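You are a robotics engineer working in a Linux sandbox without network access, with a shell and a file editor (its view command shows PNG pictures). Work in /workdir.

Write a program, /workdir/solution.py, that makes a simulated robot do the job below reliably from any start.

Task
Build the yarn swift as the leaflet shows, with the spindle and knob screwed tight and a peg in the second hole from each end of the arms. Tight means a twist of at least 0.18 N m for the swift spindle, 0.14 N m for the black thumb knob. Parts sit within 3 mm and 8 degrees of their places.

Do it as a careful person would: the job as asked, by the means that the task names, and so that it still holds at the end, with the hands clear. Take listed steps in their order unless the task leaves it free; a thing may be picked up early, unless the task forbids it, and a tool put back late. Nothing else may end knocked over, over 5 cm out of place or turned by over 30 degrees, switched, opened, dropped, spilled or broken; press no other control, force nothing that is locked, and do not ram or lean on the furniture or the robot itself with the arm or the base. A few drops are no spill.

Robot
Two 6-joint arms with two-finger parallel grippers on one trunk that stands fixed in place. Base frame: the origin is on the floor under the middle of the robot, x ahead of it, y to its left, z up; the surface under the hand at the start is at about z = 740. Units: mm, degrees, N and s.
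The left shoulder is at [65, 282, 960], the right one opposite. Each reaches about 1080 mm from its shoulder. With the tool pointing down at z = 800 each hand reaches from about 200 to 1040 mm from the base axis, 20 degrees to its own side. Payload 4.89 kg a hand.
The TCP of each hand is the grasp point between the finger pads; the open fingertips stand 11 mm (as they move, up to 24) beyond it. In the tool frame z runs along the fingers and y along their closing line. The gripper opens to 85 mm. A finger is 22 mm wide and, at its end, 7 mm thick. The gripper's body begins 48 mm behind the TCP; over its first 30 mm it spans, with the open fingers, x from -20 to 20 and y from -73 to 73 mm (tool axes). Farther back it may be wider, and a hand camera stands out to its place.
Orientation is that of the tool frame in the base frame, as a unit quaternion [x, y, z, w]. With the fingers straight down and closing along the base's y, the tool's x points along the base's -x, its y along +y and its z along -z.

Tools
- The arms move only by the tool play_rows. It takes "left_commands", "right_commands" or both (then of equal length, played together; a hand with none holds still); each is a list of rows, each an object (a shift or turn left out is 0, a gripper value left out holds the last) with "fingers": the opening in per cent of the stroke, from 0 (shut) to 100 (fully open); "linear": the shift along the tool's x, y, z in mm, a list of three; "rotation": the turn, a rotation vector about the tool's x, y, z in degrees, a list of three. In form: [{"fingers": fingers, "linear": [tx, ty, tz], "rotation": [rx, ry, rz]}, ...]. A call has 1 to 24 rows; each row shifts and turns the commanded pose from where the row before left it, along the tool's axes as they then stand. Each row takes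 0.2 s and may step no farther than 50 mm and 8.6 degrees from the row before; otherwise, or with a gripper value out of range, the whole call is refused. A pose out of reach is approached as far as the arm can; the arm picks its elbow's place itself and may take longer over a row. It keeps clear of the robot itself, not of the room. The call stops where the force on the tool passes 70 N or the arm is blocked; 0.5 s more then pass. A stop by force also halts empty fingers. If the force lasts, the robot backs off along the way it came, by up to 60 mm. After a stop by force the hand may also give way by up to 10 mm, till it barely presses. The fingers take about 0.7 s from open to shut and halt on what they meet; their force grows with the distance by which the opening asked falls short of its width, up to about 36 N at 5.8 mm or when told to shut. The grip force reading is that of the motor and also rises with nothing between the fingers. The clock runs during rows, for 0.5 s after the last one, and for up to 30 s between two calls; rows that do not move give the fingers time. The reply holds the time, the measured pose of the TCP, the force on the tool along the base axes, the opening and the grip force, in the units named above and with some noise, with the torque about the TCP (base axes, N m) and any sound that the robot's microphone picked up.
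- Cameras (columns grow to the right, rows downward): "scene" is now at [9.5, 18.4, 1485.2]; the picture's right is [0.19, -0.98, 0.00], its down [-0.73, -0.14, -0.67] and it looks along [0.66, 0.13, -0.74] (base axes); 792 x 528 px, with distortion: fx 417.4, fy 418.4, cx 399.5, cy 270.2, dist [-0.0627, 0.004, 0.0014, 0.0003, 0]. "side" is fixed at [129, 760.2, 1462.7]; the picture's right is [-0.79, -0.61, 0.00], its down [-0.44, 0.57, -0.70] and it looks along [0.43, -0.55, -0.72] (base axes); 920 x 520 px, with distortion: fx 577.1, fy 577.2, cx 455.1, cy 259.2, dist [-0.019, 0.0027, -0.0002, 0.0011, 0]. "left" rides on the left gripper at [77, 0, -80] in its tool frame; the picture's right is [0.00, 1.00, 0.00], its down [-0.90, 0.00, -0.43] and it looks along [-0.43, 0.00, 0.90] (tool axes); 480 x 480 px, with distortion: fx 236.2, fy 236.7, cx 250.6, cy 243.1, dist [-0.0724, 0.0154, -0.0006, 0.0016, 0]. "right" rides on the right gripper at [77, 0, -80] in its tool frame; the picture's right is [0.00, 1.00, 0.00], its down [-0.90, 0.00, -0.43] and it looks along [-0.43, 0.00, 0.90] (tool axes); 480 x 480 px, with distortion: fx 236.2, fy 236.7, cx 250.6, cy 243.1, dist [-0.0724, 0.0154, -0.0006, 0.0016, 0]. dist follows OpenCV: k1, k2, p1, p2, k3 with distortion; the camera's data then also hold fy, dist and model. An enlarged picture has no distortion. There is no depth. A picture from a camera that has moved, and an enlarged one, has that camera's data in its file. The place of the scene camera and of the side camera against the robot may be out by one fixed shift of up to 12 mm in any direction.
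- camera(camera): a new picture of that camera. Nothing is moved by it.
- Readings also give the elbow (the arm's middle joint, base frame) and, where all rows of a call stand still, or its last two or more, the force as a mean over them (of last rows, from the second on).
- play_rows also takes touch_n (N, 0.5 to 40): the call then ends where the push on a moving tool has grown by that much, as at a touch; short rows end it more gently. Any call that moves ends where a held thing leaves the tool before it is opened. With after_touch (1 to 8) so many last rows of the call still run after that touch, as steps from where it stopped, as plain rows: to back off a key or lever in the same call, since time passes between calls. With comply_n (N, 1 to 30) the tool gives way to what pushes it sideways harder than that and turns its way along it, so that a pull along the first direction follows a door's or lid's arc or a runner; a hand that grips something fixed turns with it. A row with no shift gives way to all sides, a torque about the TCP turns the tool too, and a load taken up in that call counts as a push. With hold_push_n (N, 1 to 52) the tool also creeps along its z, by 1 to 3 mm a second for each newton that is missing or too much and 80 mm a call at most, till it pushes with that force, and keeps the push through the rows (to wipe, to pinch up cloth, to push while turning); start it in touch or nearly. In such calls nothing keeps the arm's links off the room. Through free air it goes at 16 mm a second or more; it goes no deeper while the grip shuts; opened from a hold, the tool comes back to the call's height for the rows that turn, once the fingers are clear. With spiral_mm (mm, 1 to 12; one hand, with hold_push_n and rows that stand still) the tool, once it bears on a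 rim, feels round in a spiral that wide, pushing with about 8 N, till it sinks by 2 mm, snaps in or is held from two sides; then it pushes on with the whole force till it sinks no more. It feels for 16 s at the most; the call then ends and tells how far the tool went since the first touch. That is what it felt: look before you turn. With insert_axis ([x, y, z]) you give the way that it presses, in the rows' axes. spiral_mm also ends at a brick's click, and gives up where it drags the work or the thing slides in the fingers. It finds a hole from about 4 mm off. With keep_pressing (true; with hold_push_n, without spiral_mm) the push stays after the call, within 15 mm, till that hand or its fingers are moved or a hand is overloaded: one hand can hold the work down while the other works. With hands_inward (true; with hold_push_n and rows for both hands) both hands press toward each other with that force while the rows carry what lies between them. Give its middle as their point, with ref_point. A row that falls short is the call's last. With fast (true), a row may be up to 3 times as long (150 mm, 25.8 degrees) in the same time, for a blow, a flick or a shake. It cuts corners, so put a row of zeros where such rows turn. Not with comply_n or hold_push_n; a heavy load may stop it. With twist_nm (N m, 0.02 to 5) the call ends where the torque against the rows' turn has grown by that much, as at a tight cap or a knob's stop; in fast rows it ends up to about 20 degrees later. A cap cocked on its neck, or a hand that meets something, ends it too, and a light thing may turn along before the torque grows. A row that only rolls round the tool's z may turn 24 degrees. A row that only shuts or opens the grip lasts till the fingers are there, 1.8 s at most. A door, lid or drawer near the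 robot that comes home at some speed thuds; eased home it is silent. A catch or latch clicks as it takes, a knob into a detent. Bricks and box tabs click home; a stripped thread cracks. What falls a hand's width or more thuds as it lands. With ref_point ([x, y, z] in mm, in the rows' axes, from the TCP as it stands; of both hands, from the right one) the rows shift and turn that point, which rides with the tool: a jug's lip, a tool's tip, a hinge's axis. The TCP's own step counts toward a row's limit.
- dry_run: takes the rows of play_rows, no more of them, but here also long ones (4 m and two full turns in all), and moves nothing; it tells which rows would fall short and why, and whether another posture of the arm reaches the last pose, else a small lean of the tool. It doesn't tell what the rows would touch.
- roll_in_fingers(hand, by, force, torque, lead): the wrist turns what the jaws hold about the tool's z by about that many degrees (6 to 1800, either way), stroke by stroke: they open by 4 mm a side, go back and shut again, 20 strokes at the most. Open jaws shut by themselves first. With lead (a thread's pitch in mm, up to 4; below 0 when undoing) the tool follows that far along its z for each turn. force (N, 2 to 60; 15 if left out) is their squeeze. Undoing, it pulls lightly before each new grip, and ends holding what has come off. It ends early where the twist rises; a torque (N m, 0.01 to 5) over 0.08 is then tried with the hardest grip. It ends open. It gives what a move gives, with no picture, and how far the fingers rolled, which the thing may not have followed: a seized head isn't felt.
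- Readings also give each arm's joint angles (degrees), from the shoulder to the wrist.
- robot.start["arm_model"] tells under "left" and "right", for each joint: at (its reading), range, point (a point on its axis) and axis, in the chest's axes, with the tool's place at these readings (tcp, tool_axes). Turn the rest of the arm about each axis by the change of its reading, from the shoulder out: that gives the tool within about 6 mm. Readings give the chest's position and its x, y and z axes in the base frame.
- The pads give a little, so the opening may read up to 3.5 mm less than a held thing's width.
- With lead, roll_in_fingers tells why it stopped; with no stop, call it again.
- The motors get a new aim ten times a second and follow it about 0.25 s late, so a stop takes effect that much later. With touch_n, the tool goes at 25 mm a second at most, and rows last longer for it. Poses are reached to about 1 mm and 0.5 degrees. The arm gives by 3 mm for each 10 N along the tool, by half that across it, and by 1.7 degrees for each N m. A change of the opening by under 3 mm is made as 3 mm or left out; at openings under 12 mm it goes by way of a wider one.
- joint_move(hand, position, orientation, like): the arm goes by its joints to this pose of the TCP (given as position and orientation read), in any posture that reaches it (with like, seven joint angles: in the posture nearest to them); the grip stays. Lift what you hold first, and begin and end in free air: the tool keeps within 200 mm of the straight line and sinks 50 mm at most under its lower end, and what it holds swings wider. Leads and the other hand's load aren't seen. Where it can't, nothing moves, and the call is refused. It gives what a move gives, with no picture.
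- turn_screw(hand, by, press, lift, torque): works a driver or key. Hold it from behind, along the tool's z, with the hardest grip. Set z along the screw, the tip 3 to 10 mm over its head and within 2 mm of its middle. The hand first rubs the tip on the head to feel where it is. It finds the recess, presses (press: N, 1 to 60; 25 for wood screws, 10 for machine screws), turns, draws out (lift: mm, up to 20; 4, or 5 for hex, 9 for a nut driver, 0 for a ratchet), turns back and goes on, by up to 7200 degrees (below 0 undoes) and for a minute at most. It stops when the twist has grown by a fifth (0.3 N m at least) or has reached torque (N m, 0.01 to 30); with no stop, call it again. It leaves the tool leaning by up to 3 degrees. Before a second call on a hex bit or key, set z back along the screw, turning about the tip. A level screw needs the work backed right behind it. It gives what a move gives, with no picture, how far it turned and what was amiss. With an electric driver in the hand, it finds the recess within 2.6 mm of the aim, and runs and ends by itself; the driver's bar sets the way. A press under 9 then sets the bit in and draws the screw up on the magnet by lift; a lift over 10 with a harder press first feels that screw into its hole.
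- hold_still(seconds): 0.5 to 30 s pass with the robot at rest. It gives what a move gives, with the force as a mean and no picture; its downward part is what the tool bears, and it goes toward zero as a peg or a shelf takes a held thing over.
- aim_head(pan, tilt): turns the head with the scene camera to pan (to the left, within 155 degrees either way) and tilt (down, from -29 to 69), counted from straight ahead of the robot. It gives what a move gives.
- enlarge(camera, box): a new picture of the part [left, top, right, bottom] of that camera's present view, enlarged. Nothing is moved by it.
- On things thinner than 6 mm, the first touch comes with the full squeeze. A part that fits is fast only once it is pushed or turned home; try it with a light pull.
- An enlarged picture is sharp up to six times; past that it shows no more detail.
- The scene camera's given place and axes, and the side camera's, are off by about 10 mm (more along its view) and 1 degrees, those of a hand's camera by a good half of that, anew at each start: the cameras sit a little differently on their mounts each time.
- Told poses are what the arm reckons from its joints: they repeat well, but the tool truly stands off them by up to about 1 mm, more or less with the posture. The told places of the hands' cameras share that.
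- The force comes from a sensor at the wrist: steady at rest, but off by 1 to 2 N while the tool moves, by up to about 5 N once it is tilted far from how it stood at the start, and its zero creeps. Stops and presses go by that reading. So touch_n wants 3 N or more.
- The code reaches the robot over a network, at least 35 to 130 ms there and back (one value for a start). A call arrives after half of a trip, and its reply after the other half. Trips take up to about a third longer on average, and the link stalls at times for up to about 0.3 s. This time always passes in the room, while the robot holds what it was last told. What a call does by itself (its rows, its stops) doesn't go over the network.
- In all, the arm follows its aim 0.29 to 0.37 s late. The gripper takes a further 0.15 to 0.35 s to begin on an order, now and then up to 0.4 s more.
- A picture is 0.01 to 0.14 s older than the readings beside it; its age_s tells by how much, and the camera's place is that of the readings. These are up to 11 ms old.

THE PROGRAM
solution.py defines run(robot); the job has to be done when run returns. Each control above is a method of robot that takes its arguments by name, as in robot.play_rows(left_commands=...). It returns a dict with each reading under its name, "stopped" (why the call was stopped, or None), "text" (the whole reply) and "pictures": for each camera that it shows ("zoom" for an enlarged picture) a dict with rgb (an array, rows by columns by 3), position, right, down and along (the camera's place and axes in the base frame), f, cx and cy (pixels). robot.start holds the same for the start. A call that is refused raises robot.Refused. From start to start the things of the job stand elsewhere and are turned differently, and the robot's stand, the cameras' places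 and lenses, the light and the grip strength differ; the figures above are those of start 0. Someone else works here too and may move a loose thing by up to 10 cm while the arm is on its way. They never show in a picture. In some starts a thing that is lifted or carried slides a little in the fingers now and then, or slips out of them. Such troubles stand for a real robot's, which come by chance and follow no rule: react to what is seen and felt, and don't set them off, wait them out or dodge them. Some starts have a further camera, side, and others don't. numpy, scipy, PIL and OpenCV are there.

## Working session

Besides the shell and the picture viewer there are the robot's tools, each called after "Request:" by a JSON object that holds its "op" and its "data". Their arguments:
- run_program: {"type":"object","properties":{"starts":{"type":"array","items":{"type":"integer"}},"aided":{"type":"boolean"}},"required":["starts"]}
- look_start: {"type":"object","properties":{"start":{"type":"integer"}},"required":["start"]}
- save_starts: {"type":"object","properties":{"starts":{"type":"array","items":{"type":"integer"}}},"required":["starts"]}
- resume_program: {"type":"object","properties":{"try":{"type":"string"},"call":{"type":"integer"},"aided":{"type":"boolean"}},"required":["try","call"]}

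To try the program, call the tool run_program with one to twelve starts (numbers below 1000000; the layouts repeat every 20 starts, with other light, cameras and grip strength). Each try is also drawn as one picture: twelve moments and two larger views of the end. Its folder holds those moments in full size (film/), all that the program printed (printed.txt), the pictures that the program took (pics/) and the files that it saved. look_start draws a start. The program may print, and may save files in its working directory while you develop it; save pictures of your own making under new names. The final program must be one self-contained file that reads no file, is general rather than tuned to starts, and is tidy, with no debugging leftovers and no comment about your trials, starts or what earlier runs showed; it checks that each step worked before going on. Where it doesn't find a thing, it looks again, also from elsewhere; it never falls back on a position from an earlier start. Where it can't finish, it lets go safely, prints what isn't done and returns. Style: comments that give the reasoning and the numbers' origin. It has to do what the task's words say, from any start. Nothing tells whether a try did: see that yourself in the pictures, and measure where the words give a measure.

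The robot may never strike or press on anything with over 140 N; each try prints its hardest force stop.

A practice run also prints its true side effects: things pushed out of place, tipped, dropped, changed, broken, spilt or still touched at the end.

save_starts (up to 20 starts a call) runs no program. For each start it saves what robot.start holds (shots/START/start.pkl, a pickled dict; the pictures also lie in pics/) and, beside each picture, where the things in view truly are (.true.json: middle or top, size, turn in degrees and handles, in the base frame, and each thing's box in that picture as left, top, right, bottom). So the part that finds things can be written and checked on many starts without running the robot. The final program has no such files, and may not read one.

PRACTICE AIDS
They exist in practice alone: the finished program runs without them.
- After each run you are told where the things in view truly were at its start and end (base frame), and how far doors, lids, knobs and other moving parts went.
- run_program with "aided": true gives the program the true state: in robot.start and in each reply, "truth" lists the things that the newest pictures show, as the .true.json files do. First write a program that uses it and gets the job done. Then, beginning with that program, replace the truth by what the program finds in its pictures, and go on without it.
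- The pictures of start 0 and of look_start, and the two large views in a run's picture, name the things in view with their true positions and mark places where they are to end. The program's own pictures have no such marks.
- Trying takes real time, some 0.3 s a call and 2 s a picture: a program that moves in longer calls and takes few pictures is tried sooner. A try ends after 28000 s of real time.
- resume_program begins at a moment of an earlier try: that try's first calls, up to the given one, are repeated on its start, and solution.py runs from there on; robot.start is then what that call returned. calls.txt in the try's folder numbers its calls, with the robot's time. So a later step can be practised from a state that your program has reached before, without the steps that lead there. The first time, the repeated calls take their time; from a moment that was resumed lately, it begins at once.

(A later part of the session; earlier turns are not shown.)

```bash
cd /workdir && wc -l src/*.py && cat src/a_head.py src/b_parts.py src/d_hand.py
```

```text
   113 src/a_head.py
   178 src/b_parts.py
   327 src/c_vision.py
   230 src/d_hand.py
   653 src/e_bench.py
   624 src/f_job.py
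    88 src/z_debug.py
  2213 total
"""Builds the yarn swift in the leaflet's order.

Units are mm, degrees and newtons, in the robot's base frame.  The left hand
handles the four bars and the right hand the small parts.  Every part is found
by its colour, measured by laying its outline over the edges in pictures of the
hand cameras, measured again in the fingers, set down under a touch guard and
then looked for in its seat.
"""
from collections import namedtuple

import cv2
import numpy as np
from scipy.optimize import least_squares
from scipy.spatial import cKDTree
from scipy.spatial.transform import Rotation

TABLE = 740.0  # height of the table, from the robot's description
X, Y, Z = np.eye(3)
RANDOM = np.random.default_rng(0)


class Trouble(Exception):
    """A step went wrong in a way that a new attempt may put right."""


class Slipped(Trouble):
    """A part has fallen out of the fingers."""


class GiveUp(Exception):
    """The job cannot be finished."""


# ------------------------------------------------------------------ geometry

def turn(vector):
    """Rotation matrix (or a stack of them) for a rotation vector in degrees."""
    return Rotation.from_rotvec(vector, degrees=True).as_matrix()


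def turn_of(matrix):
    return Rotation.from_matrix(matrix).as_rotvec(degrees=True)


def unit(vector):
    return vector / (np.linalg.norm(vector, axis=-1, keepdims=True) + 1e-9)


def heading(vector):
    return float(np.degrees(np.arctan2(vector[1], vector[0])))


def wrap(angle, period=360.0):
    return (angle + period / 2) % period - period / 2


def tilt_of(axis):
    """Angle between an axis and the vertical."""
    return float(np.degrees(np.arccos(np.clip(axis[2], -1, 1))))


def at_height(point, z):
    return np.array([point[0], point[1], z], float)


class Pose(namedtuple("Pose", "p R")):
    """A place and a set of axes; `a @ b` is pose b taken in the frame of a."""

    def __matmul__(self, other):
        return Pose(self.p + self.R @ other.p, self.R @ other.R)

    def inverse(self):
        return Pose(-self.R.T @ self.p, self.R.T)

    def shifted(self, shift):
        return Pose(self.p + shift, self.R)

    def points(self, local):
        return self.p + np.asarray(local, float) @ self.R.T

    def moved(self, local):
        """The same axes at a point that is given in them."""
        return Pose(self.points(local), self.R)

    @property
    def axis(self):
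        return self.R[:, 2]

    @property
    def tilt(self):
        return tilt_of(self.axis)

    @property
    def yaw(self):
        return heading(self.R[:, 0])

    @property
    def roll(self):
        """The turn about its own x, to the nearest quarter."""
        return 90 * round(heading(self.R[2, :0:-1]) / 90)


def upright(point, yaw=0.0):
    return Pose(np.array(point, float), turn(Z * yaw))


def downward(yaw=0.0, pitch=0.0):
    """Tool axes, fingers down.  At yaw 0 the camera is on the robot's side.

    A positive pitch raises the camera and points the fingers toward its side.
    """
    return turn(Z * yaw) @ np.diag([-1.0, 1.0, -1.0]) @ turn(Y * pitch)


# --------------------------------------------------------------------- parts
# A part's origin is the middle of its underside; z is up and a bar lies along
# x.  Sizes were measured on the kit's parts.  An outline is a list of points
# with their tangents, one row of six numbers each.

def arc(centre, radius, count, span=360.0, u=X, v=Y):
    angle = np.radians(((np.arange(count) + 0.5) / count - 0.5) * span)[:, None]
    return np.hstack([centre + radius * (np.cos(angle) * u + np.sin(angle) * v),
                      np.cos(angle) * v - np.sin(angle) * u])


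def line(start, end, count):
    start, end = np.array(start, float), np.array(end, float)
    share = ((np.arange(count) + 0.5) / count)[:, None]
    return np.hstack([start + share * (end - start), np.tile(unit(end - start), (count, 1))])


class Bar:
    """A foot or an arm, with a half-lap notch in its top or its underside."""
    round = tall = False

    def __init__(self, name, colour, length, width, height, holes, notch_up):
        self.name, self.colour, self.holes, self.notch_up = name, colour, holes, notch_up
        self.length, self.width, self.height, self.bare = length, width, height, self

    def outline(self, eye):
        end, side, top = self.length / 2, self.width / 2, self.height
        notch = side + 0.5
        edges = []
        for s in (1, -1):
            # The edges have a 1.5 mm chamfer; a side that faces the camera
            # shows its lower edge as well.
            levels = [(side, top - 1.4)] + [(side, 1.0)] * int(s * eye[1] > side + 20)
            for y, z in levels:
                edges += [line([k * (notch + 2), s * y, z], [k * (end - 8), s * y, z], 16) for k in (1, -1)]
            edges.append(line([s * end, 8 - side, top - 1], [s * end, side - 8, top - 1], 6))
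            if self.notch_up:
                edges += [line([s * notch, 3 - side, top], [s * notch, side - 3, top], 6),
                          line([3 - notch, s * side, top / 2], [notch - 3, s * side, top / 2], 4)]
        for x, radius in self.holes:
            z = (top / 2 if self.notch_up and x == 0 else top) - (1.0 if radius > 3.55 else 0.0)
            edges.append(arc([x, 0, z], radius, 24 if x == 0 else 12))
        return np.vstack(edges)

    def rolled(self, roll):
        """An upright bar that looks like this one rolled by quarter turns, and its pose in this one's frame."""
        flat = roll % 180 == 0
        width, height = (self.width, self.height) if flat else (self.height, self.width)
        double = Bar(self.name, self.colour, self.length, width, height,
                     self.holes if flat else [], flat and self.notch_up == (roll == 0))
        return double, Pose(Z * self.height / 2, turn(-X * roll)).moved(-Z * height / 2)

    def contains(self, points):
        """A bar's outline leaves out by itself what the bar hides."""
        return np.zeros(points.shape[:-1], bool)

    def patches(self, lying=False):
        """Points that show the part's colour, and points that must not."""
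        end, top = self.length / 2, self.height
        along = np.linspace(10 - end, end - 10, 14)
        inside = [[x, s * (self.width / 2 - 6), top] for x in along for s in (1, -1)]
        outside = [[s * (end + gap), y, top] for s in (1, -1) for gap in (8, 16) for y in (-6, 6)]
        outside += [[x, s * (self.width / 2 + 8), top] for x in along[1::4] for s in (1, -1)]
        return np.array(inside), np.array(outside)

    def body(self):
        """Points over the part's surface, for clearance checks."""
        return np.array([[x, y, z] for x in np.linspace(-0.5, 0.5, 61) * self.length
                         for y in np.linspace(-0.5, 0.5, 5) * self.width for z in (0, self.height)])


class Round:
    """A turned part.  Its outline is drawn with x pointing toward the camera.

    circles are its sharp edges (radius, z), walls its solid stretches (radius,
    z, radius, z), ball is (radius, z), and face is the (radius, z) of the
    coloured top that the search looks for.  stem holds the circles and walls
    of a lower end that a socket or hole hides; `bare` is the part with them.
    """
    round = True

    def __init__(self, name, colour, width, height, circles, walls=(), ball=None, face=None, stem=None):
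        self.name, self.colour, self.width, self.height = name, colour, width, height
        self.circles, self.walls, self.ball = circles, walls, ball
        self.face = face or (width / 2, height)
        self.length, self.tall = max(width, height), height > 2 * width
        self.bare = self if stem is None else Round(name, colour, width, height, circles + stem[0],
                                                    walls + stem[1], ball, face)

    def lower_end(self, top):
        """The bare part up to that height."""
        return Round(self.name, None, self.width, top, [c for c in self.bare.circles if c[1] <= top],
                     [w for w in self.bare.walls if w[3] <= top])

    def outline(self, eye):
        edges = [arc(Z * z, r, int(12 + 2 * r)) for r, z in self.circles]
        for r0, z0, r1, z1 in self.walls:
            edges += [line([0, s * r0, z0], [0, s * r1, z1], int(2 + (z1 - z0) / 3)) for s in (1, -1)]
        if self.ball:
            r, z = self.ball
            edges.append(arc(Z * z, r, 36, span=260, u=np.cross(unit(eye - Z * z), Y)))
        return np.vstack(edges)

    def contains(self, points):
        """Which points lie more than 0.5 mm deep in the part."""
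        radius, height = np.hypot(points[..., 0], points[..., 1]) + 0.5, points[..., 2]
        inside = [(z0 < height) & (height < z1) & (radius < r0 + (r1 - r0) * (height - z0) / (z1 - z0))
                  for r0, z0, r1, z1 in self.walls]
        if self.ball:
            inside.append(np.hypot(radius, height - self.ball[1]) < self.ball[0])
        return np.any(inside + [height < -1e3], axis=0)

    def patches(self, lying=False):
        if self.ball or lying:
            flanks = [(r0, z) for r0, z0, _, z1 in self.walls for z in np.arange(z0 + 2, z1 - 1, 5.0)]
            # The spindle's thin rod mirrors the board, so only its collar counts.
            inside = [[0, s * 0.4 * r, z] for r, z in flanks for s in (1, -1) if r > 5]
            outside = [[0, s * (r + 6), z] for r, z in flanks for s in (1, -1)]
            return np.array(inside), np.array(outside + [[0, s, self.height + 6] for s in (-4, 4)])
        r, z = self.face
        return arc(Z * z, max(r - 4, 8.5), 12)[:, :3], arc(Z * z, r + 5, 12, span=240, u=-X)[:, :3]

    def body(self):
        return np.vstack([arc(Z * z, r0, 12)[:, :3] for r0, z0, _, z1 in self.bare.walls
                          for z in np.linspace(z0, z1, int(2 + (z1 - z0) / 10))]
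                         + [arc(Z * self.height, 5, 6)[:, :3]])


class Countersunk(Round):
    """A hole with a 45 degree chamfer, whose near rim hides its bore from a low camera."""

    def __init__(self, name, bore, chamfer):
        super().__init__(name, None, bore, 0, [(bore / 2, -chamfer), (bore / 2 + chamfer, 0)])
        self.rim = bore / 2 + chamfer

    def contains(self, points):
        depth = -points[..., 2]
        return (depth > 0) & (np.hypot(points[..., 0], points[..., 1]) > self.rim - depth + 0.1)


ARM_HOLES = [(s * x, 5.0) for x in (95, 128, 161) for s in (1, -1)]
SECOND_HOLE = 128.0  # from the middle of an arm: the second hole from its end

NOTCHED_FOOT = Bar("notched foot", "pale", 280, 40, 24, [(0, 3.55)], notch_up=True)
CROSS_FOOT = Bar("cross foot", "dark", 280, 40, 24, [(0, 3.6)], notch_up=False)
PALE_ARM = Bar("pale arm", "pale", 360, 34, 18, [(0, 4.4)] + ARM_HOLES, notch_up=True)
DARK_ARM = Bar("dark arm", "dark", 360, 34, 18, [(0, 4.4)] + ARM_HOLES, notch_up=False)
SPACER = Round("spacer", "pale", 34, 22, [(17, 20.8), (4.4, 20.8), (17, 0.6), (4.4, 1.2)], [(17, 1.5, 17, 20.5)])
RING = Round("nylon ring", "white", 42, 9, [(21, 7.8), (4.4, 7.8), (21, 0.3)], [(21, 0.8, 21, 7.4)])
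WASHER = Round("brass washer", "brass", 24, 9, [(12, 8.1), (11.2, 9), (4.4, 8.1), (5.2, 9), (11.9, 0.5)],
               [(12, 0.8, 12, 7.7)])
KNOB = Round("thumb knob", "black", 30, 20, [(14, 19.4), (14.8, 14), (14.9, 0.6), (3.6, 0)], [(15, 1, 15, 17)])
SPINDLE = Round("spindle", "steel", 26, 108, [(12.4, 37.8), (2.85, 108.3), (12.6, 22.1)],
                [(3.9, 39, 3.9, 106), (13, 22.6, 13, 37.4)], face=(13, 38), stem=([(2.2, 0.5)], [(3, 1.5, 3, 21)]))
PEG = Round("peg", "pale", 18, 106, [], [(8, 17, 8, 42), (8, 42, 6.6, 86)], ball=(9.2, 97),
            stem=([(8, 16.1), (3.9, 0.3)], [(4.55, 1.5, 4.55, 15)]))
SOCKET = Round("socket", "black", 18, 16, [], [(9, 0, 9, 16)])

# Single features to aim at, each with its origin in the plane of its mouth.
FOOT_HOLE = Round("foot's hole", None, 7, 0, [(3.55, 0)])
PEG_HOLE = Countersunk("peg hole", 10, 1.2)
ROD_TIP = Round("rod's tip", None, 8, 0, [(2.85, 0.3)], [(3.9, -12, 3.9, -2)])
KNOB_BORE = Round("knob's bore", None, 7, 0, [(3.6, 0)])


def middle(part, pose):
    return pose.moved(Z * part.height / 2)


def on_side(part, centre, direction):
    """The pose of a round part that lies with its top toward `direction`."""
    return Pose(centre, turn(Z * direction) @ turn(Y * 90)).moved(-Z * part.height / 2)


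def about_middle(part, pose, rotation):
    """The part's pose after a turn about its middle, given in its own axes."""
    return (middle(part, pose) @ Pose(np.zeros(3), turn(rotation))).moved(-Z * part.height / 2)

# --------------------------------------------------------------------- hands

STROKE = 85.0  # full opening of the fingers


def reach(opening):
    """How far the fingertips stand beyond the TCP; they swing on 57 mm links."""
    return 24.1 - 57.15 + np.sqrt(57.15 ** 2 - (opening / 2 - 6) ** 2)


def hand_boxes(opening):
    """The gripper as boxes (x from, x to, |y| up to, z up to) in the tool frame."""
    half, tip = opening / 2, reach(opening)
    return [(-11, 11, half + 7, tip),        # pads, and what they close on
            (-11, 11, half + 13, tip - 7),   # their carriers
            (-15, 15, half + 34, tip - 42),  # knuckles
            (-20, 20, 73, -45),              # body
            (-54, 98, 22, -76),              # cable block and camera
            (-36, 36, 40, -95),              # flange
            (-70, 70, 70, -180)]             # wrist


def clearance(tool, boxes, points):
    """Least distance of any point from the boxes; below 0 where they overlap."""
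    x, y, z = tool.inverse().points(points).T
    return min(np.max([x0 - x, x - x1, np.abs(y) - y1, z - z1], axis=0).min() for x0, x1, y1, z1 in boxes)


def yaw_of(tool):
    return heading(-tool.R[:, 0])


def backed(tool, distance):
    return tool.shifted(-tool.axis * distance)


def between(start, end, step, swing=8.0):
    """Poses along the straight way from start to end.

    The yaw runs through 0 and never through 180, where the wrist's last joint
    has its limit.  8 degrees a row stays under the 8.6 that a row may turn.
    """
    yaws = yaw_of(start), yaw_of(end)
    leans = [turn(-Z * yaw) @ pose.R for yaw, pose in zip(yaws, (start, end))]
    change = turn_of(leans[0].T @ leans[1])
    count = int(np.ceil(max(np.linalg.norm(end.p - start.p) / step,
                            (np.linalg.norm(change) + abs(yaws[1] - yaws[0])) / swing, 1)))
    return [Pose(start.p + (end.p - start.p) * k,
                 turn(Z * (yaws[0] + (yaws[1] - yaws[0]) * k)) @ leans[0] @ turn(change * k))
            for k in np.linspace(0, 1, count + 1)]


def rows_along(poses):
    steps = [a.inverse() @ b for a, b in zip(poses, poses[1:])]
    return [{"linear": step.p.tolist(), "rotation": turn_of(step.R).tolist()} for step in steps]


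class Hand:
    """One arm with its gripper and camera."""

    def __init__(self, robot, side):
        self.robot, self.side = robot, side
        self.outward = 1 if side == "left" else -1
        self.base = np.array([60.0, 420.0 * self.outward, 960.0])  # where the arm's first two axes meet
        self.mount = np.zeros(6)
        self.part = self.held = None  # what it holds, and that part's pose in the tool frame
        self.origin = None            # where that part lay, and the yaw at which it was taken
        self.read(robot.hold_still(seconds=0.5))
        self.lens = self.view()
        self.eye = self.pose.inverse() @ self.lens.told

    def read(self, reply):
        self.pose = Pose(np.array(reply[self.side + "_position"], float),
                         Rotation.from_quat(reply[self.side + "_orientation"]).as_matrix())
        self.width = float(reply[self.side + "_width"])
        self.force = np.array(reply[self.side + "_contact_force"], float)
        self.torque = np.array(reply[self.side + "_torque"], float)

    def play(self, rows, **options):
        """Plays rows; tells whether the touch or twist that was asked for ended them."""
        for k in range(0, len(rows), 24):
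            reply = self.robot.play_rows(**{self.side + "_commands": rows[k:k + 24]}, **options)
            self.read(reply)
            why = reply["stopped"]
            if self.part and (self.width < 3 or why and "left the tool" in why):
                name, self.part = self.part.name, None
                raise Slipped(f"the {name} slipped out of the fingers")
            if why and ("touch_n" in options or "twist_nm" in options):
                return True
            if why:
                raise Trouble(f"the {self.side} arm {why}")
        return False

    def go(self, target, step=None, **options):
        step = step or (30.0 if self.part else 45.0)
        return self.play(rows_along(between(self.pose, target, step)), **options)

    def settle(self, target):
        """Goes to a pose, and corrects for the millimetre that a move lands off."""
        for _ in range(3):
            self.go(target, 10.0)
            if np.linalg.norm(self.pose.p - target.p) < 0.6:
                return
        if np.linalg.norm(self.pose.p - target.p) > 2.5:
            raise Trouble(f"the {self.side} arm cannot reach its pose")

    def land(self, point):
        """Brings the held part's origin exactly to a point, with 4 mm of free air round it.

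        A joint ignores a change of under 0.06 degrees, a millimetre at the hand.
        So each correction is made by way of a detour, which moves all joints.
        """
        detour = turn(Z * heading(self.pose.p - self.base)) @ [-4, 4, 4]
        for _ in range(7):
            self.play([{"linear": (self.pose.R.T @ shift).tolist()}
                       for shift in (point - self.load.p + detour, -detour)])
            if np.linalg.norm((point - self.load.p)[:2]) < 0.25:
                return

    def lower(self, z, step, **options):
        """Takes the held part straight down (or up) to a height; sideways it then keeps to 0.3 mm."""
        return self.go(self.pose.shifted(Z * (z - self.load.p[2])), step, **options)

    def feel(self):
        """The mean force at rest, which is steady to about 0.3 N."""
        self.play([{}] * 4)
        return self.force

    @property
    def load(self):
        return self.pose @ self.held

    def overreach(self, tool):
        """The level shift by which a pose lies too far out; zero if it is in reach.

        From the arm's model: two links of 817 mm in all, one of 100 that stands
        133 to the side, and the wrist 242 behind the TCP.  The links are taken
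        27 mm shorter, so that the arm is never quite stretched.
        """
        way = backed(tool, 242).p - self.base
        limit = np.hypot(np.sqrt(max(805 ** 2 - way[2] ** 2, 0)) + 85, 133)
        way[2] = 0
        return unit(way) * max(np.linalg.norm(way) - limit, 0)

    def swing(self, centre, angle, shift=0 * Z, step=8.0):
        """Rows that turn the tool about the vertical through `centre` and shift it, `step` degrees or mm each."""
        shares = np.linspace(0, 1, int(np.ceil(max(abs(angle), np.linalg.norm(shift)) / step)) + 1)
        local = self.pose.shifted(-centre)
        return rows_along([upright(centre + shift * k, angle * k) @ local for k in shares])

    def roll(self, yaw, step=23.0):
        """Rows that roll a downward tool to that yaw; such rows may turn 24 degrees."""
        angle = yaw_of(self.pose) - yaw
        count = int(np.ceil(abs(angle) / step)) or 1
        return [{"rotation": [0, 0, angle / count]}] * count

    def open(self, opening=STROKE):
        self.part = None
        self.play([{"fingers": min(100.0, 100 * opening / STROKE)}])

    def shut(self):
        self.play([{"fingers": 0}])

    def take(self, part, pose):
        """Notes a part in the shut fingers, which have drawn a long one into line."""
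        self.part, self.held, self.origin = part, self.pose.inverse() @ pose, (pose, yaw_of(self.pose))
        if part.tall:
            pads, flat = Z * reach(self.width), np.array([1, 0, 1])
            twist = turn(np.degrees(np.cross(self.held.axis, unit(self.held.axis * flat))))
            self.held = Pose(pads + twist @ (self.held.p - pads) * flat, twist @ self.held.R)

    def view(self, at=None, size=None):
        """A whole picture, or an enlarged one about `size` mm wide round a point."""
        if at is None:
            return View(self.robot.camera(camera=self.side)["pictures"][self.side], self.mount)
        q = (self.pose @ self.eye @ Pose(self.mount[:3], turn(self.mount[3:]))).inverse().points(at)
        side = self.lens.rgb.shape[0]
        # Past six times, an enlargement shows nothing more.
        half = np.clip(self.lens.focal[0] * size / max(q[2], 1.0), side / 6, side - 2) / 2
        u, v = np.clip(self.lens.pixels(q), half, side - half)
        box = [int(u - half), int(v - half), int(u + half), int(v + half)]
        return View(self.robot.enlarge(camera=self.side, box=box)["pictures"]["zoom"], self.mount)

    def view_of(self, part, pose):
        """A picture that suits the part: whole for a bar, enlarged otherwise."""
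        if not part.round:
            return self.view()
        return self.view(pose.points(Z * part.height * 0.6), 60 + part.length * (1.0 if pose.tilt > 45 else 0.5))

    def boxes(self):
        """The gripper's boxes, and one round what it holds."""
        boxes = hand_boxes(self.width)
        if self.part:
            x, y, z = self.held.points(self.part.body()).T
            boxes.append((x.min(), x.max(), np.abs(y).max(), z.max()))
        return boxes

    def holding_pose(self, goal, yaw):
        """The tool pose that puts the held part at `goal`, the tool's yaw near `yaw`.

        A round part may be spun about its axis at will, a bar by half turns.
        """
        spin = wrap(heading(goal.R.T @ turn(Z * yaw) @ Y) - heading(self.held.R.T @ Y))
        spin = spin if self.part.round else 180 * round(spin / 180)
        return goal @ upright((0, 0, 0), spin) @ self.held.inverse()

    def measure_grip(self):
        """Measures how a bar or disc sits in the fingers; it can slide and pivot on the pads."""
        part, pads = self.part, backed(self.pose, 8 - reach(self.width))
        view = self.view_of(part, self.load)
        # One view confuses the tool's x with its z; what slides does so mainly downward.
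        spread = (2.5 if part.round else 1.5, 2, 7, 2.5, 9, 0 if part.round else 1.5)
        pose, quality = fit(part, [view], self.load, spread, pads, effort=5000)
        if quality < 0.4 or np.linalg.norm(pose.p - self.load.p) > 5:
            wide = fit(part, [view], self.load, np.multiply(spread, (3, 1, 2.3, 1, 2, 1)), pads, effort=20000)
            pose, quality = wide if wide[1] > quality + 0.04 else (pose, quality)
        if quality < 0.25:
            raise Trouble(f"the {part.name} does not sit in the fingers as it should")
        self.held = self.pose.inverse() @ pose

    def measure_slide(self):
        """Notes if a spindle or peg has slid far between the pads, so that it is carried high enough."""
        end, known = self.part.lower_end(42), self.load
        view = self.view(known.points(Z * 5), 110)
        stayed, slid = (fit(end, [view], known.moved(-Z * slide), (1.5, 1.5, spread, 1.5, 3, 0),
                            Pose(known.points(Z * 55), facing(view, known.p[None], known.R[None])[0]), effort=4000)
                        for slide, spread in ((2, 6), (35, 27)))
        if slid[1] > stayed[1] + 0.1:
            self.held = self.pose.inverse() @ slid[0]
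```

```bash
cd /workdir && cat src/f_job.py | head -420
```

```text
# ------------------------------------------------------------------ building

# Heights of the parts' undersides in the finished swift: sums of the parts'
# heights, the half-laps sharing one level.
SEATS = {part: TABLE + height for part, height in (
    (NOTCHED_FOOT, 0), (CROSS_FOOT, 0), (SPINDLE, 2), (SPACER, 40), (RING, 62),
    (PALE_ARM, 71), (DARK_ARM, 71), (WASHER, 89), (KNOB, 99), (PEG, 73))}
FEET_TOP, ARMS_TOP, ROD_TOP = TABLE + 24, TABLE + 89, TABLE + 110

# How each part goes in, in heights of its underside: where it meets the swift,
# where it is safely engaged and would fall home by itself, and how low it is
# carried.  mark is the feature aimed at, and touch the force that ends the way.
Way = namedtuple("Way", "mouth engaged end mark touch")
WAYS = {part: Way(ROD_TOP, ROD_TOP - 8, SEATS[part], ROD_TIP, 5) for part in (SPACER, RING, PALE_ARM, WASHER)}
WAYS[CROSS_FOOT] = Way(FEET_TOP, FEET_TOP - 15, SEATS[CROSS_FOOT], None, 5)
WAYS[DARK_ARM] = Way(ROD_TOP, ROD_TOP - 17, SEATS[DARK_ARM], ROD_TIP, 5)  # its bore begins 9 up, over its notch
WAYS[SPINDLE] = Way(FEET_TOP, FEET_TOP - 7, SEATS[SPINDLE] + 5, FOOT_HOLE, 4)
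WAYS[KNOB] = Way(ROD_TOP, ROD_TOP - 1.5, SEATS[KNOB] + 6.5, ROD_TIP, 4)
WAYS[PEG] = Way(ARMS_TOP, ARMS_TOP - 11, SEATS[PEG] + 1, PEG_HOLE, 4)

# Both threads (M6 and M8) take six turns.  The twist aimed at is about twice
# the task's figure, since a single reading may be out by 0.1 N m.  The knob's
# twist passes through the spindle, so it must not be lower than that one needs.
Thread = namedtuple("Thread", "pitch needed aim")
THREADS = {SPINDLE: Thread(1.0, 0.18, 0.36), KNOB: Thread(1.25, 0.14, 0.32)}
TURNS = 6
STROKE_YAWS = 145.0, -120.0  # keeps the last joint inside its range of 175 either way


class Builder(Bench):
    """Puts the swift together."""

    stuck = None              # the pose of a part that has stopped short on the swift
    side_error = np.zeros(3)  # by how much the waiting left camera is off at the swift

    # ---- the place to build on

    def sight_foot(self):
        """The notched foot as well as a camera that is not yet calibrated can see it."""
        sightings = []
        for hand, place in self.lookouts(NOTCHED_FOOT):
            sightings += self.survey(hand, place, BARS)[1][NOTCHED_FOOT]
            merit, pose = max(sightings, key=lambda pair: pair[0], default=(0, None))
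            if merit > TRUE_BAR:
                break
        if merit < LIKELY:
            raise GiveUp("the notched foot is nowhere to be seen")
        return upright(at_height(pose.p, TABLE + 1), pose.yaw)

    def choose_site(self):
        """The place on the bare table with the most room for the cross of arms."""
        foot = self.find(NOTCHED_FOOT)
        view, _ = self.survey(self.left, (min(foot.p[0], 650) - 20, foot.p[1], TABLE + 400), BARS)
        free = look_up(view.mask("table"), view.project(self.GROUND)) > 0.5
        # The foot's own place counts as free, with the strip that its height hides.
        u, v, _ = np.moveaxis(np.abs(foot.inverse().points(self.GROUND)), 2, 0)
        free |= (u < NOTCHED_FOOT.length / 2 + 18) & (v < NOTCHED_FOOT.width / 2 + 16)
        self.relief[free & (self.relief != BOARD)] = 0
        # Lying diagonally, the cross needs the least width between the boards.
        span = int(PALE_ARM.length / 2 / np.sqrt(2) / self.CELL)
        cross = np.eye(2 * span + 1, dtype=np.uint8)
        room = cv2.erode(room_in(free, self.CELL), cross | cross[::-1])
        # 25 mm of room is a must and 60 is plenty; in between, room is traded
        # for the right hand's reach, which ends near 880.
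        far = np.linalg.norm((self.GROUND - self.right.base)[..., :2], axis=-1)
        merit = (3 * np.minimum(room, 25) + 0.3 * np.minimum(room, 60) + 0.05 * room
                 - 0.5 * np.maximum(far - 800, 0) - 0.06 * np.linalg.norm(self.GROUND - [520, 0, TABLE], axis=-1))
        best = np.unravel_index(merit.argmax(), merit.shape)
        if room[best] < 15:
            raise Trouble("there is no room on the table to build")
        return self.GROUND[best]

    # ---- the swift so far

    def note(self, part, pose):
        """Records a part in the swift; all the others share its axis."""
        self.built[part] = pose
        self.loose = [known for known in self.loose if known.part is not part]
        for other, known in self.built.items():
            self.built[other] = Pose(at_height(pose.p, known.p[2]), known.R)

    def check(self, hand, part, spread=8.0, spin=8.0):
        """Measures a part of the swift again in its seat; tells whether it is there."""
        known = self.built[part]
        pose, quality = fit(part, [hand.view_of(part, known)], known,
                            (spread, spread, 0, 0, 0, 0 if part.round else spin), effort=int(300 * spread))
        if quality > GOOD:
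            self.note(part, pose)
        return quality > GOOD

    def look_over(self, hand, part):
        """Looks at a part of the swift from above, and from farther if it has shifted."""
        for height, spread, spin in ((110, 8, 8), (220, 30, 45)):
            self.hover(hand, Pose(self.built[part].points(Z * part.height) + [45, 0, height], downward()))
            if self.check(hand, part, spread, spin):
                return True
        return False

    def find_swift(self, hand, part):
        """Measures a part of the swift again; if it is not there, the whole may have been moved."""
        if self.look_over(hand, part):
            return
        bar = PALE_ARM if PALE_ARM in self.built else NOTCHED_FOOT
        known = self.built[bar]
        self.hover(hand, Pose(at_height(known.p, TABLE + 420), downward()))
        for merit, pose in spot(bar, hand.view(), middle(bar, known).p[2], (8, 6, 0, 0, 0, 3)):
            if merit > POSSIBLE and np.linalg.norm(pose.p - known.p) < 160:
                move = upright(pose.p, known.yaw + wrap(pose.yaw - known.yaw, 180)) @ known.inverse()
                self.built = {other: move @ old for other, old in self.built.items()}
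                self.pegs = {hole: move @ old for hole, old in self.pegs.items()}
                break
        if not self.look_over(hand, part):
            raise GiveUp(f"the {part.name} is no longer in its place")

    def follow_feet(self):
        """Notes how far the feet have turned along with a screw, which is clockwise."""
        foot = self.built[NOTCHED_FOOT]
        self.post()
        pose, quality = fit(NOTCHED_FOOT, [self.left.view(foot.p, 330)], foot @ upright((0, 0, 0), -35),
                            (5, 5, 0, 0, 0, 42), effort=6000)
        if quality > 0.25:
            for part, across in ((NOTCHED_FOOT, 0), (CROSS_FOOT, 90)):
                self.built[part] = upright(foot.p, pose.yaw + across)

    def is_seated(self, part, seat, slack=3.0):
        """Whether two views show a part in its seat; if so, it is recorded there."""
        hand, lean = self.hand_for(part), 0 if part.round else 6
        self.built[part] = seat
        for _ in range(2):
            known = self.built[part].shifted(Z * 3)
            pose, quality = fit(part, self.stereo(hand, part, known), known,
                                (8, 8, 11, lean, lean, lean), effort=6000)
            if quality > GOOD or not self.look_over(hand, part):
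                break
        del self.built[part]
        if quality <= GOOD:
            return False
        askew = not part.round and abs(wrap(pose.yaw - seat.yaw, 180)) > 4.5
        if abs(pose.p[2] - seat.p[2]) > slack or pose.tilt > 5.5 or askew:
            self.stuck = pose
            return False
        self.note(part, upright(at_height(pose.p, seat.p[2]), pose.yaw))
        return True

    # ---- setting parts in

    def watch(self, front, hole, mark):
        """Measures the lower end of a held spindle or peg from two sides; tells whether it could.

        The hand's own picture, `front`, shows how it stands between the pads, where
        a tapered peg has a degree of play, but cannot tell a tilt toward itself from
        a slide.  The left camera can; it is first lined up on the hole, which
        cancels its errors.
        """
        hand, side = self.right, self.left.view(hole.p + Z * 30, 110)
        seen, quality = fit(mark, [side], hole, (7, 7, 0, 0, 0, 0), Pose(hole.p, side.camera.R), effort=2000)
        if quality > GOOD:
            self.side_error = seen.p - hole.p
        side.camera = side.camera.shifted(-self.side_error)
        pose, play = hand.load, 1.5 if hand.part is PEG else 0
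        # The first fit allows for a slide and a pivot on the pads, 55 mm up the part.
        # With its height known, the sharper picture has the last word on its place.
        for view, spread, pivot, effort in ((side, (4, 0, 15, 0, 13, 0), 55, 18000),
                                            (front, (3, 3, 0, play, 0, 0), 20, 3000),
                                            (side, (3.5, 0, 2, 0, 2, 0), 20, 2000),
                                            (front, (1.2, 1, 0, 0, 0, 0), 20, 300)):
            pose, quality = fit(hand.part.lower_end(42), [view], pose, spread,
                                Pose(pose.points(Z * pivot), hand.pose.R), effort)
            if quality < GOOD:
                return False
        hand.held = hand.pose.inverse() @ pose
        return True

    def aim(self, hand, below, goal):
        """The held part's pose in the mouth, from a last look; None if that shows something amiss."""
        part, way = hand.part, WAYS[hand.part]
        if not part.tall:
            hand.measure_grip()
            if not self.check(hand, below):
                return None
        mouth = Pose(at_height(goal().p, way.mouth), goal().R)
        if not way.mark:
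            return mouth
        spread, front = 6 if part.tall else 2.5, hand.view(mouth.p, 60)
        seen, quality = fit(way.mark, [front], mouth, (spread, spread, 0, 0, 0, 0), effort=1200)
        if part.tall:
            return seen if quality > GOOD and self.watch(front, seen, way.mark) else None
        return seen if quality > 0.4 else mouth

    def approach(self, hand, below, goal, yaw, shift, spin=0.0):
        """Lines the held part up just over its mouth; goal() is reckoned from the part `below`."""
        part = hand.part
        # A disc or a bar is first held to one side, where it does not hide its target.
        aside = turn(Z * yaw) @ ([0, 0, 0] if part.tall else [45, 0, 0] if part.round else [0, 55, 0])
        for _ in range(4):
            over = Pose(at_height(goal().p, WAYS[part].mouth + 25) + aside, goal().R)
            if part.tall and np.linalg.norm(hand.load.p - over.p) > 30:  # it may have slid far on the way
                self.hover(hand, hand.holding_pose(over.shifted(Z * 45), yaw))
                hand.measure_slide()
            self.hover(hand, hand.holding_pose(over, yaw))
            mouth = self.aim(hand, below, goal)
            if mouth:
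                mouth = mouth.shifted(shift) @ upright((0, 0, 0), spin)
                hand.go(hand.holding_pose(mouth.shifted(Z * 15), yaw))
                hand.land(mouth.p + Z * 8)
                return
            self.find_swift(hand, below)
        raise Trouble(f"the place for the {part.name} cannot be made out")

    def insert(self, part, below, goal, yaw=0.0):
        """Lowers the held part into the swift under a touch guard."""
        hand, way = self.hand_for(part), WAYS[part]
        # Should it meet the rim, it tries round about; the first steps lie
        # along the tool's x, in which the camera judges the part least well.
        for dx, dy, spin in ((0, 0, 0), (0, 0, 0), (1.5, 0, 1), (-1.5, 0, -1), (0, 1.5, 0), (0, -1.5, 0),
                             (3, 0, 2), (-3, 0, -2)):
            self.approach(hand, below, goal, yaw, turn(Z * yaw) @ [dx, dy, 0], spin)
            # Slowly through the mouth and onto the seat; a disc goes faster in between.
            for z, step in ((way.mouth - 6, 1.2), (way.end + 4, 4.0 if part.round else 1.2), (way.end, 1.0)):
                z = max(z, way.end)
                if hand.load.p[2] > z + 0.8 and hand.lower(z, step, touch_n=way.touch):
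                    break
            if hand.load.p[2] < way.engaged:
                return
            print(f"the {part.name} stopped {hand.load.p[2] - way.end:.0f} mm short; trying again")
            hand.lower(way.mouth + 14, 3.0)
        raise Trouble(f"the {part.name} does not go in")

    def insert_peg(self, arm, end, yaw):
        """Eases the held peg into its hole, to 1 mm over its seat.

        The loose arms tip under 0.6 N at the hole, far below any touch guard, and
        if they snap back, or a peg drops in askew, all pegs are shaken out.  So
        the left camera watches the next hole in the arm for any sag.  The peg is
        aimed a little outward: a tipping arm moves its hole that way, and frees itself.
        """
        hand, way = self.right, WAYS[PEG]
        station = end * (161 if self.built[arm].R[1, 0] * end > 0 else 95)  # the neighbour on the camera's side

        def neighbour(known):
            view = self.left.view(known.p, 110)
            return fit(PEG_HOLE, [view], known, (6, 0, 8, 0, 0, 0), upright(known.p, view.camera.yaw), effort=1500)[0]

        self.post(*self.built[arm].points([[end * SECOND_HOLE, 0, arm.height], [station, 0, arm.height]]))
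        for outward in (0.25, 0.35, 0.7, -0.3, 0.25, 1.1, -0.7, 0.25):
            self.approach(hand, arm, lambda: self.hole(arm, end), yaw, self.built[arm].R @ X * end * outward)
            level = neighbour(self.built[arm].moved([station, 0, arm.height]).shifted(self.side_error))
            for z in (way.mouth - 4.2, way.mouth - 8, way.mouth - 11.6, way.end):
                # Rows of nearly 4 mm move every joint, so the peg does not wander.
                touched = hand.lower(z, 4.3, touch_n=way.touch)
                # The arms tip over the ring's edge, 20 mm from their middle.
                sag = (level.p - neighbour(level).p)[2] * (SECOND_HOLE - 20) / (abs(station) - 20)
                if touched or abs(sag) > 0.8:
                    hand.lower(hand.load.p[2] + max(sag, 1.0), 0.7)
                    break
            if hand.load.p[2] < way.engaged:
                return
            print("the peg catches in its hole; trying again")
            hand.lower(way.mouth + 2, 1.0)
            hand.lower(way.mouth + 14, 4.0)
        raise Trouble("the peg does not go in")

    def attempt(self, part, place, is_there, lean=0.0):
        """Fetches a part, places it and looks for it in its place, anew after any trouble."""
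        hand, carried = self.hand_for(part), True
        for _ in range(8):
            # A part that has stopped short is taken from there; if that fails, it is looked for afresh.
            stuck, self.stuck, carried = carried and self.stuck, None, False
            try:
                if stuck:
                    grasps = self.standing_grasps(part, stuck, lean)
                    self.pick(part, stuck, self.plan_grasp(hand, part, stuck, grasps))
                else:
                    self.fetch(part, lean)
                carried = True
                place()
            except Trouble as trouble:
                print(f"{trouble}; starting this step again")
                if isinstance(trouble, Slipped):
                    self.lost[part] = self.working.pose.p
                self.recover(self.working)
                self.use(hand)
            if carried or stuck:
                left_at = hand.pose.p
                if is_there():
                    return
                print(f"the {part.name} is not in its place")
                self.lost.setdefault(part, left_at)
        raise GiveUp(f"the {part.name} could not be fitted")

    def recover(self, hand):
        """Puts back what the hand still holds, and raises the hand."""
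        part = hand.part
        try:
            if part:
                hand.go(hand.pose.shifted(Z * 15), 5.0)
                self.set_down(hand, *hand.origin)
                self.note_loose(part, hand.origin[0])
        except Trouble as trouble:
            print(trouble)
        hand.open(hand.width + 14)
        hand.go(Pose(at_height(hand.pose.p, max(hand.pose.p[2], TABLE + 230)), hand.pose.R), 20.0)

    def retry(self, action):
        for _ in range(4):
            try:
                return action()
            except Trouble as trouble:
                print(f"{trouble}; trying again")
                last = trouble
        raise GiveUp(str(last))

    # ---- screwing

    def run_down(self, part, turns):
        """Spins a screw down in strokes of the wrist until it seats, in about that many turns.

        The twist stop of 0.07 N m lies under the 0.1 at which the thin rod slips
        in the fingers.
        """
        hand, pitch, (width, (level,)) = self.right, THREADS[part].pitch, GRIPS[part]

        def grip(turned):
            z = SEATS[part] + pitch * max(turns - turned, 0) + level + reach(width)
            return Pose(at_height(self.built[part].p, z), downward(yaw_of(hand.pose)))

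        hand.open(width + 20)
        self.travel(hand, Pose(at_height(self.built[part].p, ROD_TOP + 60), downward()))
        if hand.go(grip(0), 4.0, touch_n=6):
            raise Trouble(f"the fingers cannot get round the {part.name}")
        turned = 0.0
        while turned < turns + 1.5:
            hand.go(grip(turned), 5.0)
            hand.play(hand.roll(STROKE_YAWS[0]) + [{}, {"fingers": 0}])
            if abs(hand.width - width) > 3:
                raise Trouble(f"the {part.name} is not between the fingers")
            # Half a millimetre more than the thread's lead keeps about 2 N on it.
            hand.play([{"linear": [0, 0, 0.75 * pitch + 0.5]}])
            # A stop takes 0.3 s, so the last strokes are slow; one that comes
            # well before the seat can be there is only a jolt.
            last = turned > turns - 1.0
            for _ in range(3):
                stopped = hand.play(hand.roll(STROKE_YAWS[1], 8 if last else 23), twist_nm=0.07 if last else 0.12)
                stroke = (STROKE_YAWS[0] - yaw_of(hand.pose)) / 360
                seated = stopped and turned + stroke > turns - 0.15
                if seated or not stopped:
                    break
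            turned += max(stroke, 0.3)
            hand.open(width + 12)
            if seated:
                break
        self.lift_off()

    def lift_off(self):
        """Raises the open right hand over the rod and turns it back."""
        hand = self.right
        hand.go(Pose(at_height(hand.pose.p, ROD_TOP + 55), hand.pose.R), 20.0)
        hand.go(Pose(hand.pose.p, downward(yaw_of(hand.pose))))
        hand.play(hand.roll(0.0))

    def twist(self, tool, centre, aim, press):
        """Grips at `tool` and turns about `centre` up to the aim, pressing down; returns the twist reached.

        It turns in single steps, since after a twist stop the wrist comes back a little.
        """
        hand, opening = self.right, self.right.width
        hand.settle(tool.shifted(Z * 20))
        if hand.go(tool, 3.0, touch_n=6):
            raise Trouble("the fingers cannot get round the screw")
        force, torque = np.mean([(hand.feel(), hand.torque) for _ in range(2)], axis=0)
        hand.shut()
        twists, best, total = [0.0], 0.0, 0.0
        # It ends at the aim; or if nothing resists; or once the fingers slip round,
        # whereby they creep down and would come to rub on what lies below.
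        while best < aim and total < (66 if best > 0.09 else 30) and hand.pose.p[2] > tool.p[2] - 2.8:
            missing = np.clip(press - (hand.force - force)[2], -6, 8) * (press > 0)
            angle = 0 if missing > 4 and len(twists) < 4 else 6
            # The arm yields 0.3 mm for each newton along the tool.
            hand.play(hand.swing(centre, -angle, -Z * 0.3 * missing))
            lever = np.cross(hand.pose.p - centre, hand.force - force) / 1000
            twists.append(float((hand.torque - torque + lever)[2]))
            best, total = max(best, np.mean(twists[-2:])), total + angle
        hand.open(opening)
        return best

    def tighten_spindle(self):
        """By its knurled collar, while the left hand holds the base by the end of a foot."""
        hand, centre, collar = self.right, self.built[SPINDLE].points(Z * 36), 25.2
        # The hand leans away from the left one, so that the rod passes the palm.
        # The fingers' lower corners are then 3.5 mm over the feet.
        tool = backed(Pose(centre, downward(78, -25)), reach(collar) - 6.5)
        hand.open(collar + 16)
        self.travel(hand, Pose(at_height(tool.p, ROD_TOP + 45), tool.R))
        if not self.take_hold(self.end_grasp(self.left, NOTCHED_FOOT, 45, 122, -180)):
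            raise Trouble("the left hand cannot get round the foot")
        twist = self.twist(tool, centre, THREADS[SPINDLE].aim, 0.0)
        self.recover(self.left)
        self.park(self.left)
        self.lift_off()
        return twist

    def tighten_knob(self):
        """The arms now cover the feet, so a press holds the base: 0.034 N m for each newton, its weight included."""
        hand, centre = self.right, self.built[KNOB].points(Z * 10)
        tool = backed(Pose(centre, downward(90)), reach(KNOB.width) - 6)
        hand.open(KNOB.width + 16)
        self.travel(hand, Pose(at_height(tool.p, ROD_TOP + 45), tool.R))
        twist = self.twist(tool, centre, THREADS[KNOB].aim, 5.0)
        self.lift_off()
        self.follow_feet()
        return twist

    # ---- the leaflet's steps

    def lay_foot(self):
        """The notched foot goes to a clear place, notch up; it also serves to calibrate the cameras."""
        hand = self.left
        self.survey(self.right, (600, -250, TABLE + 440), SMALL)
```

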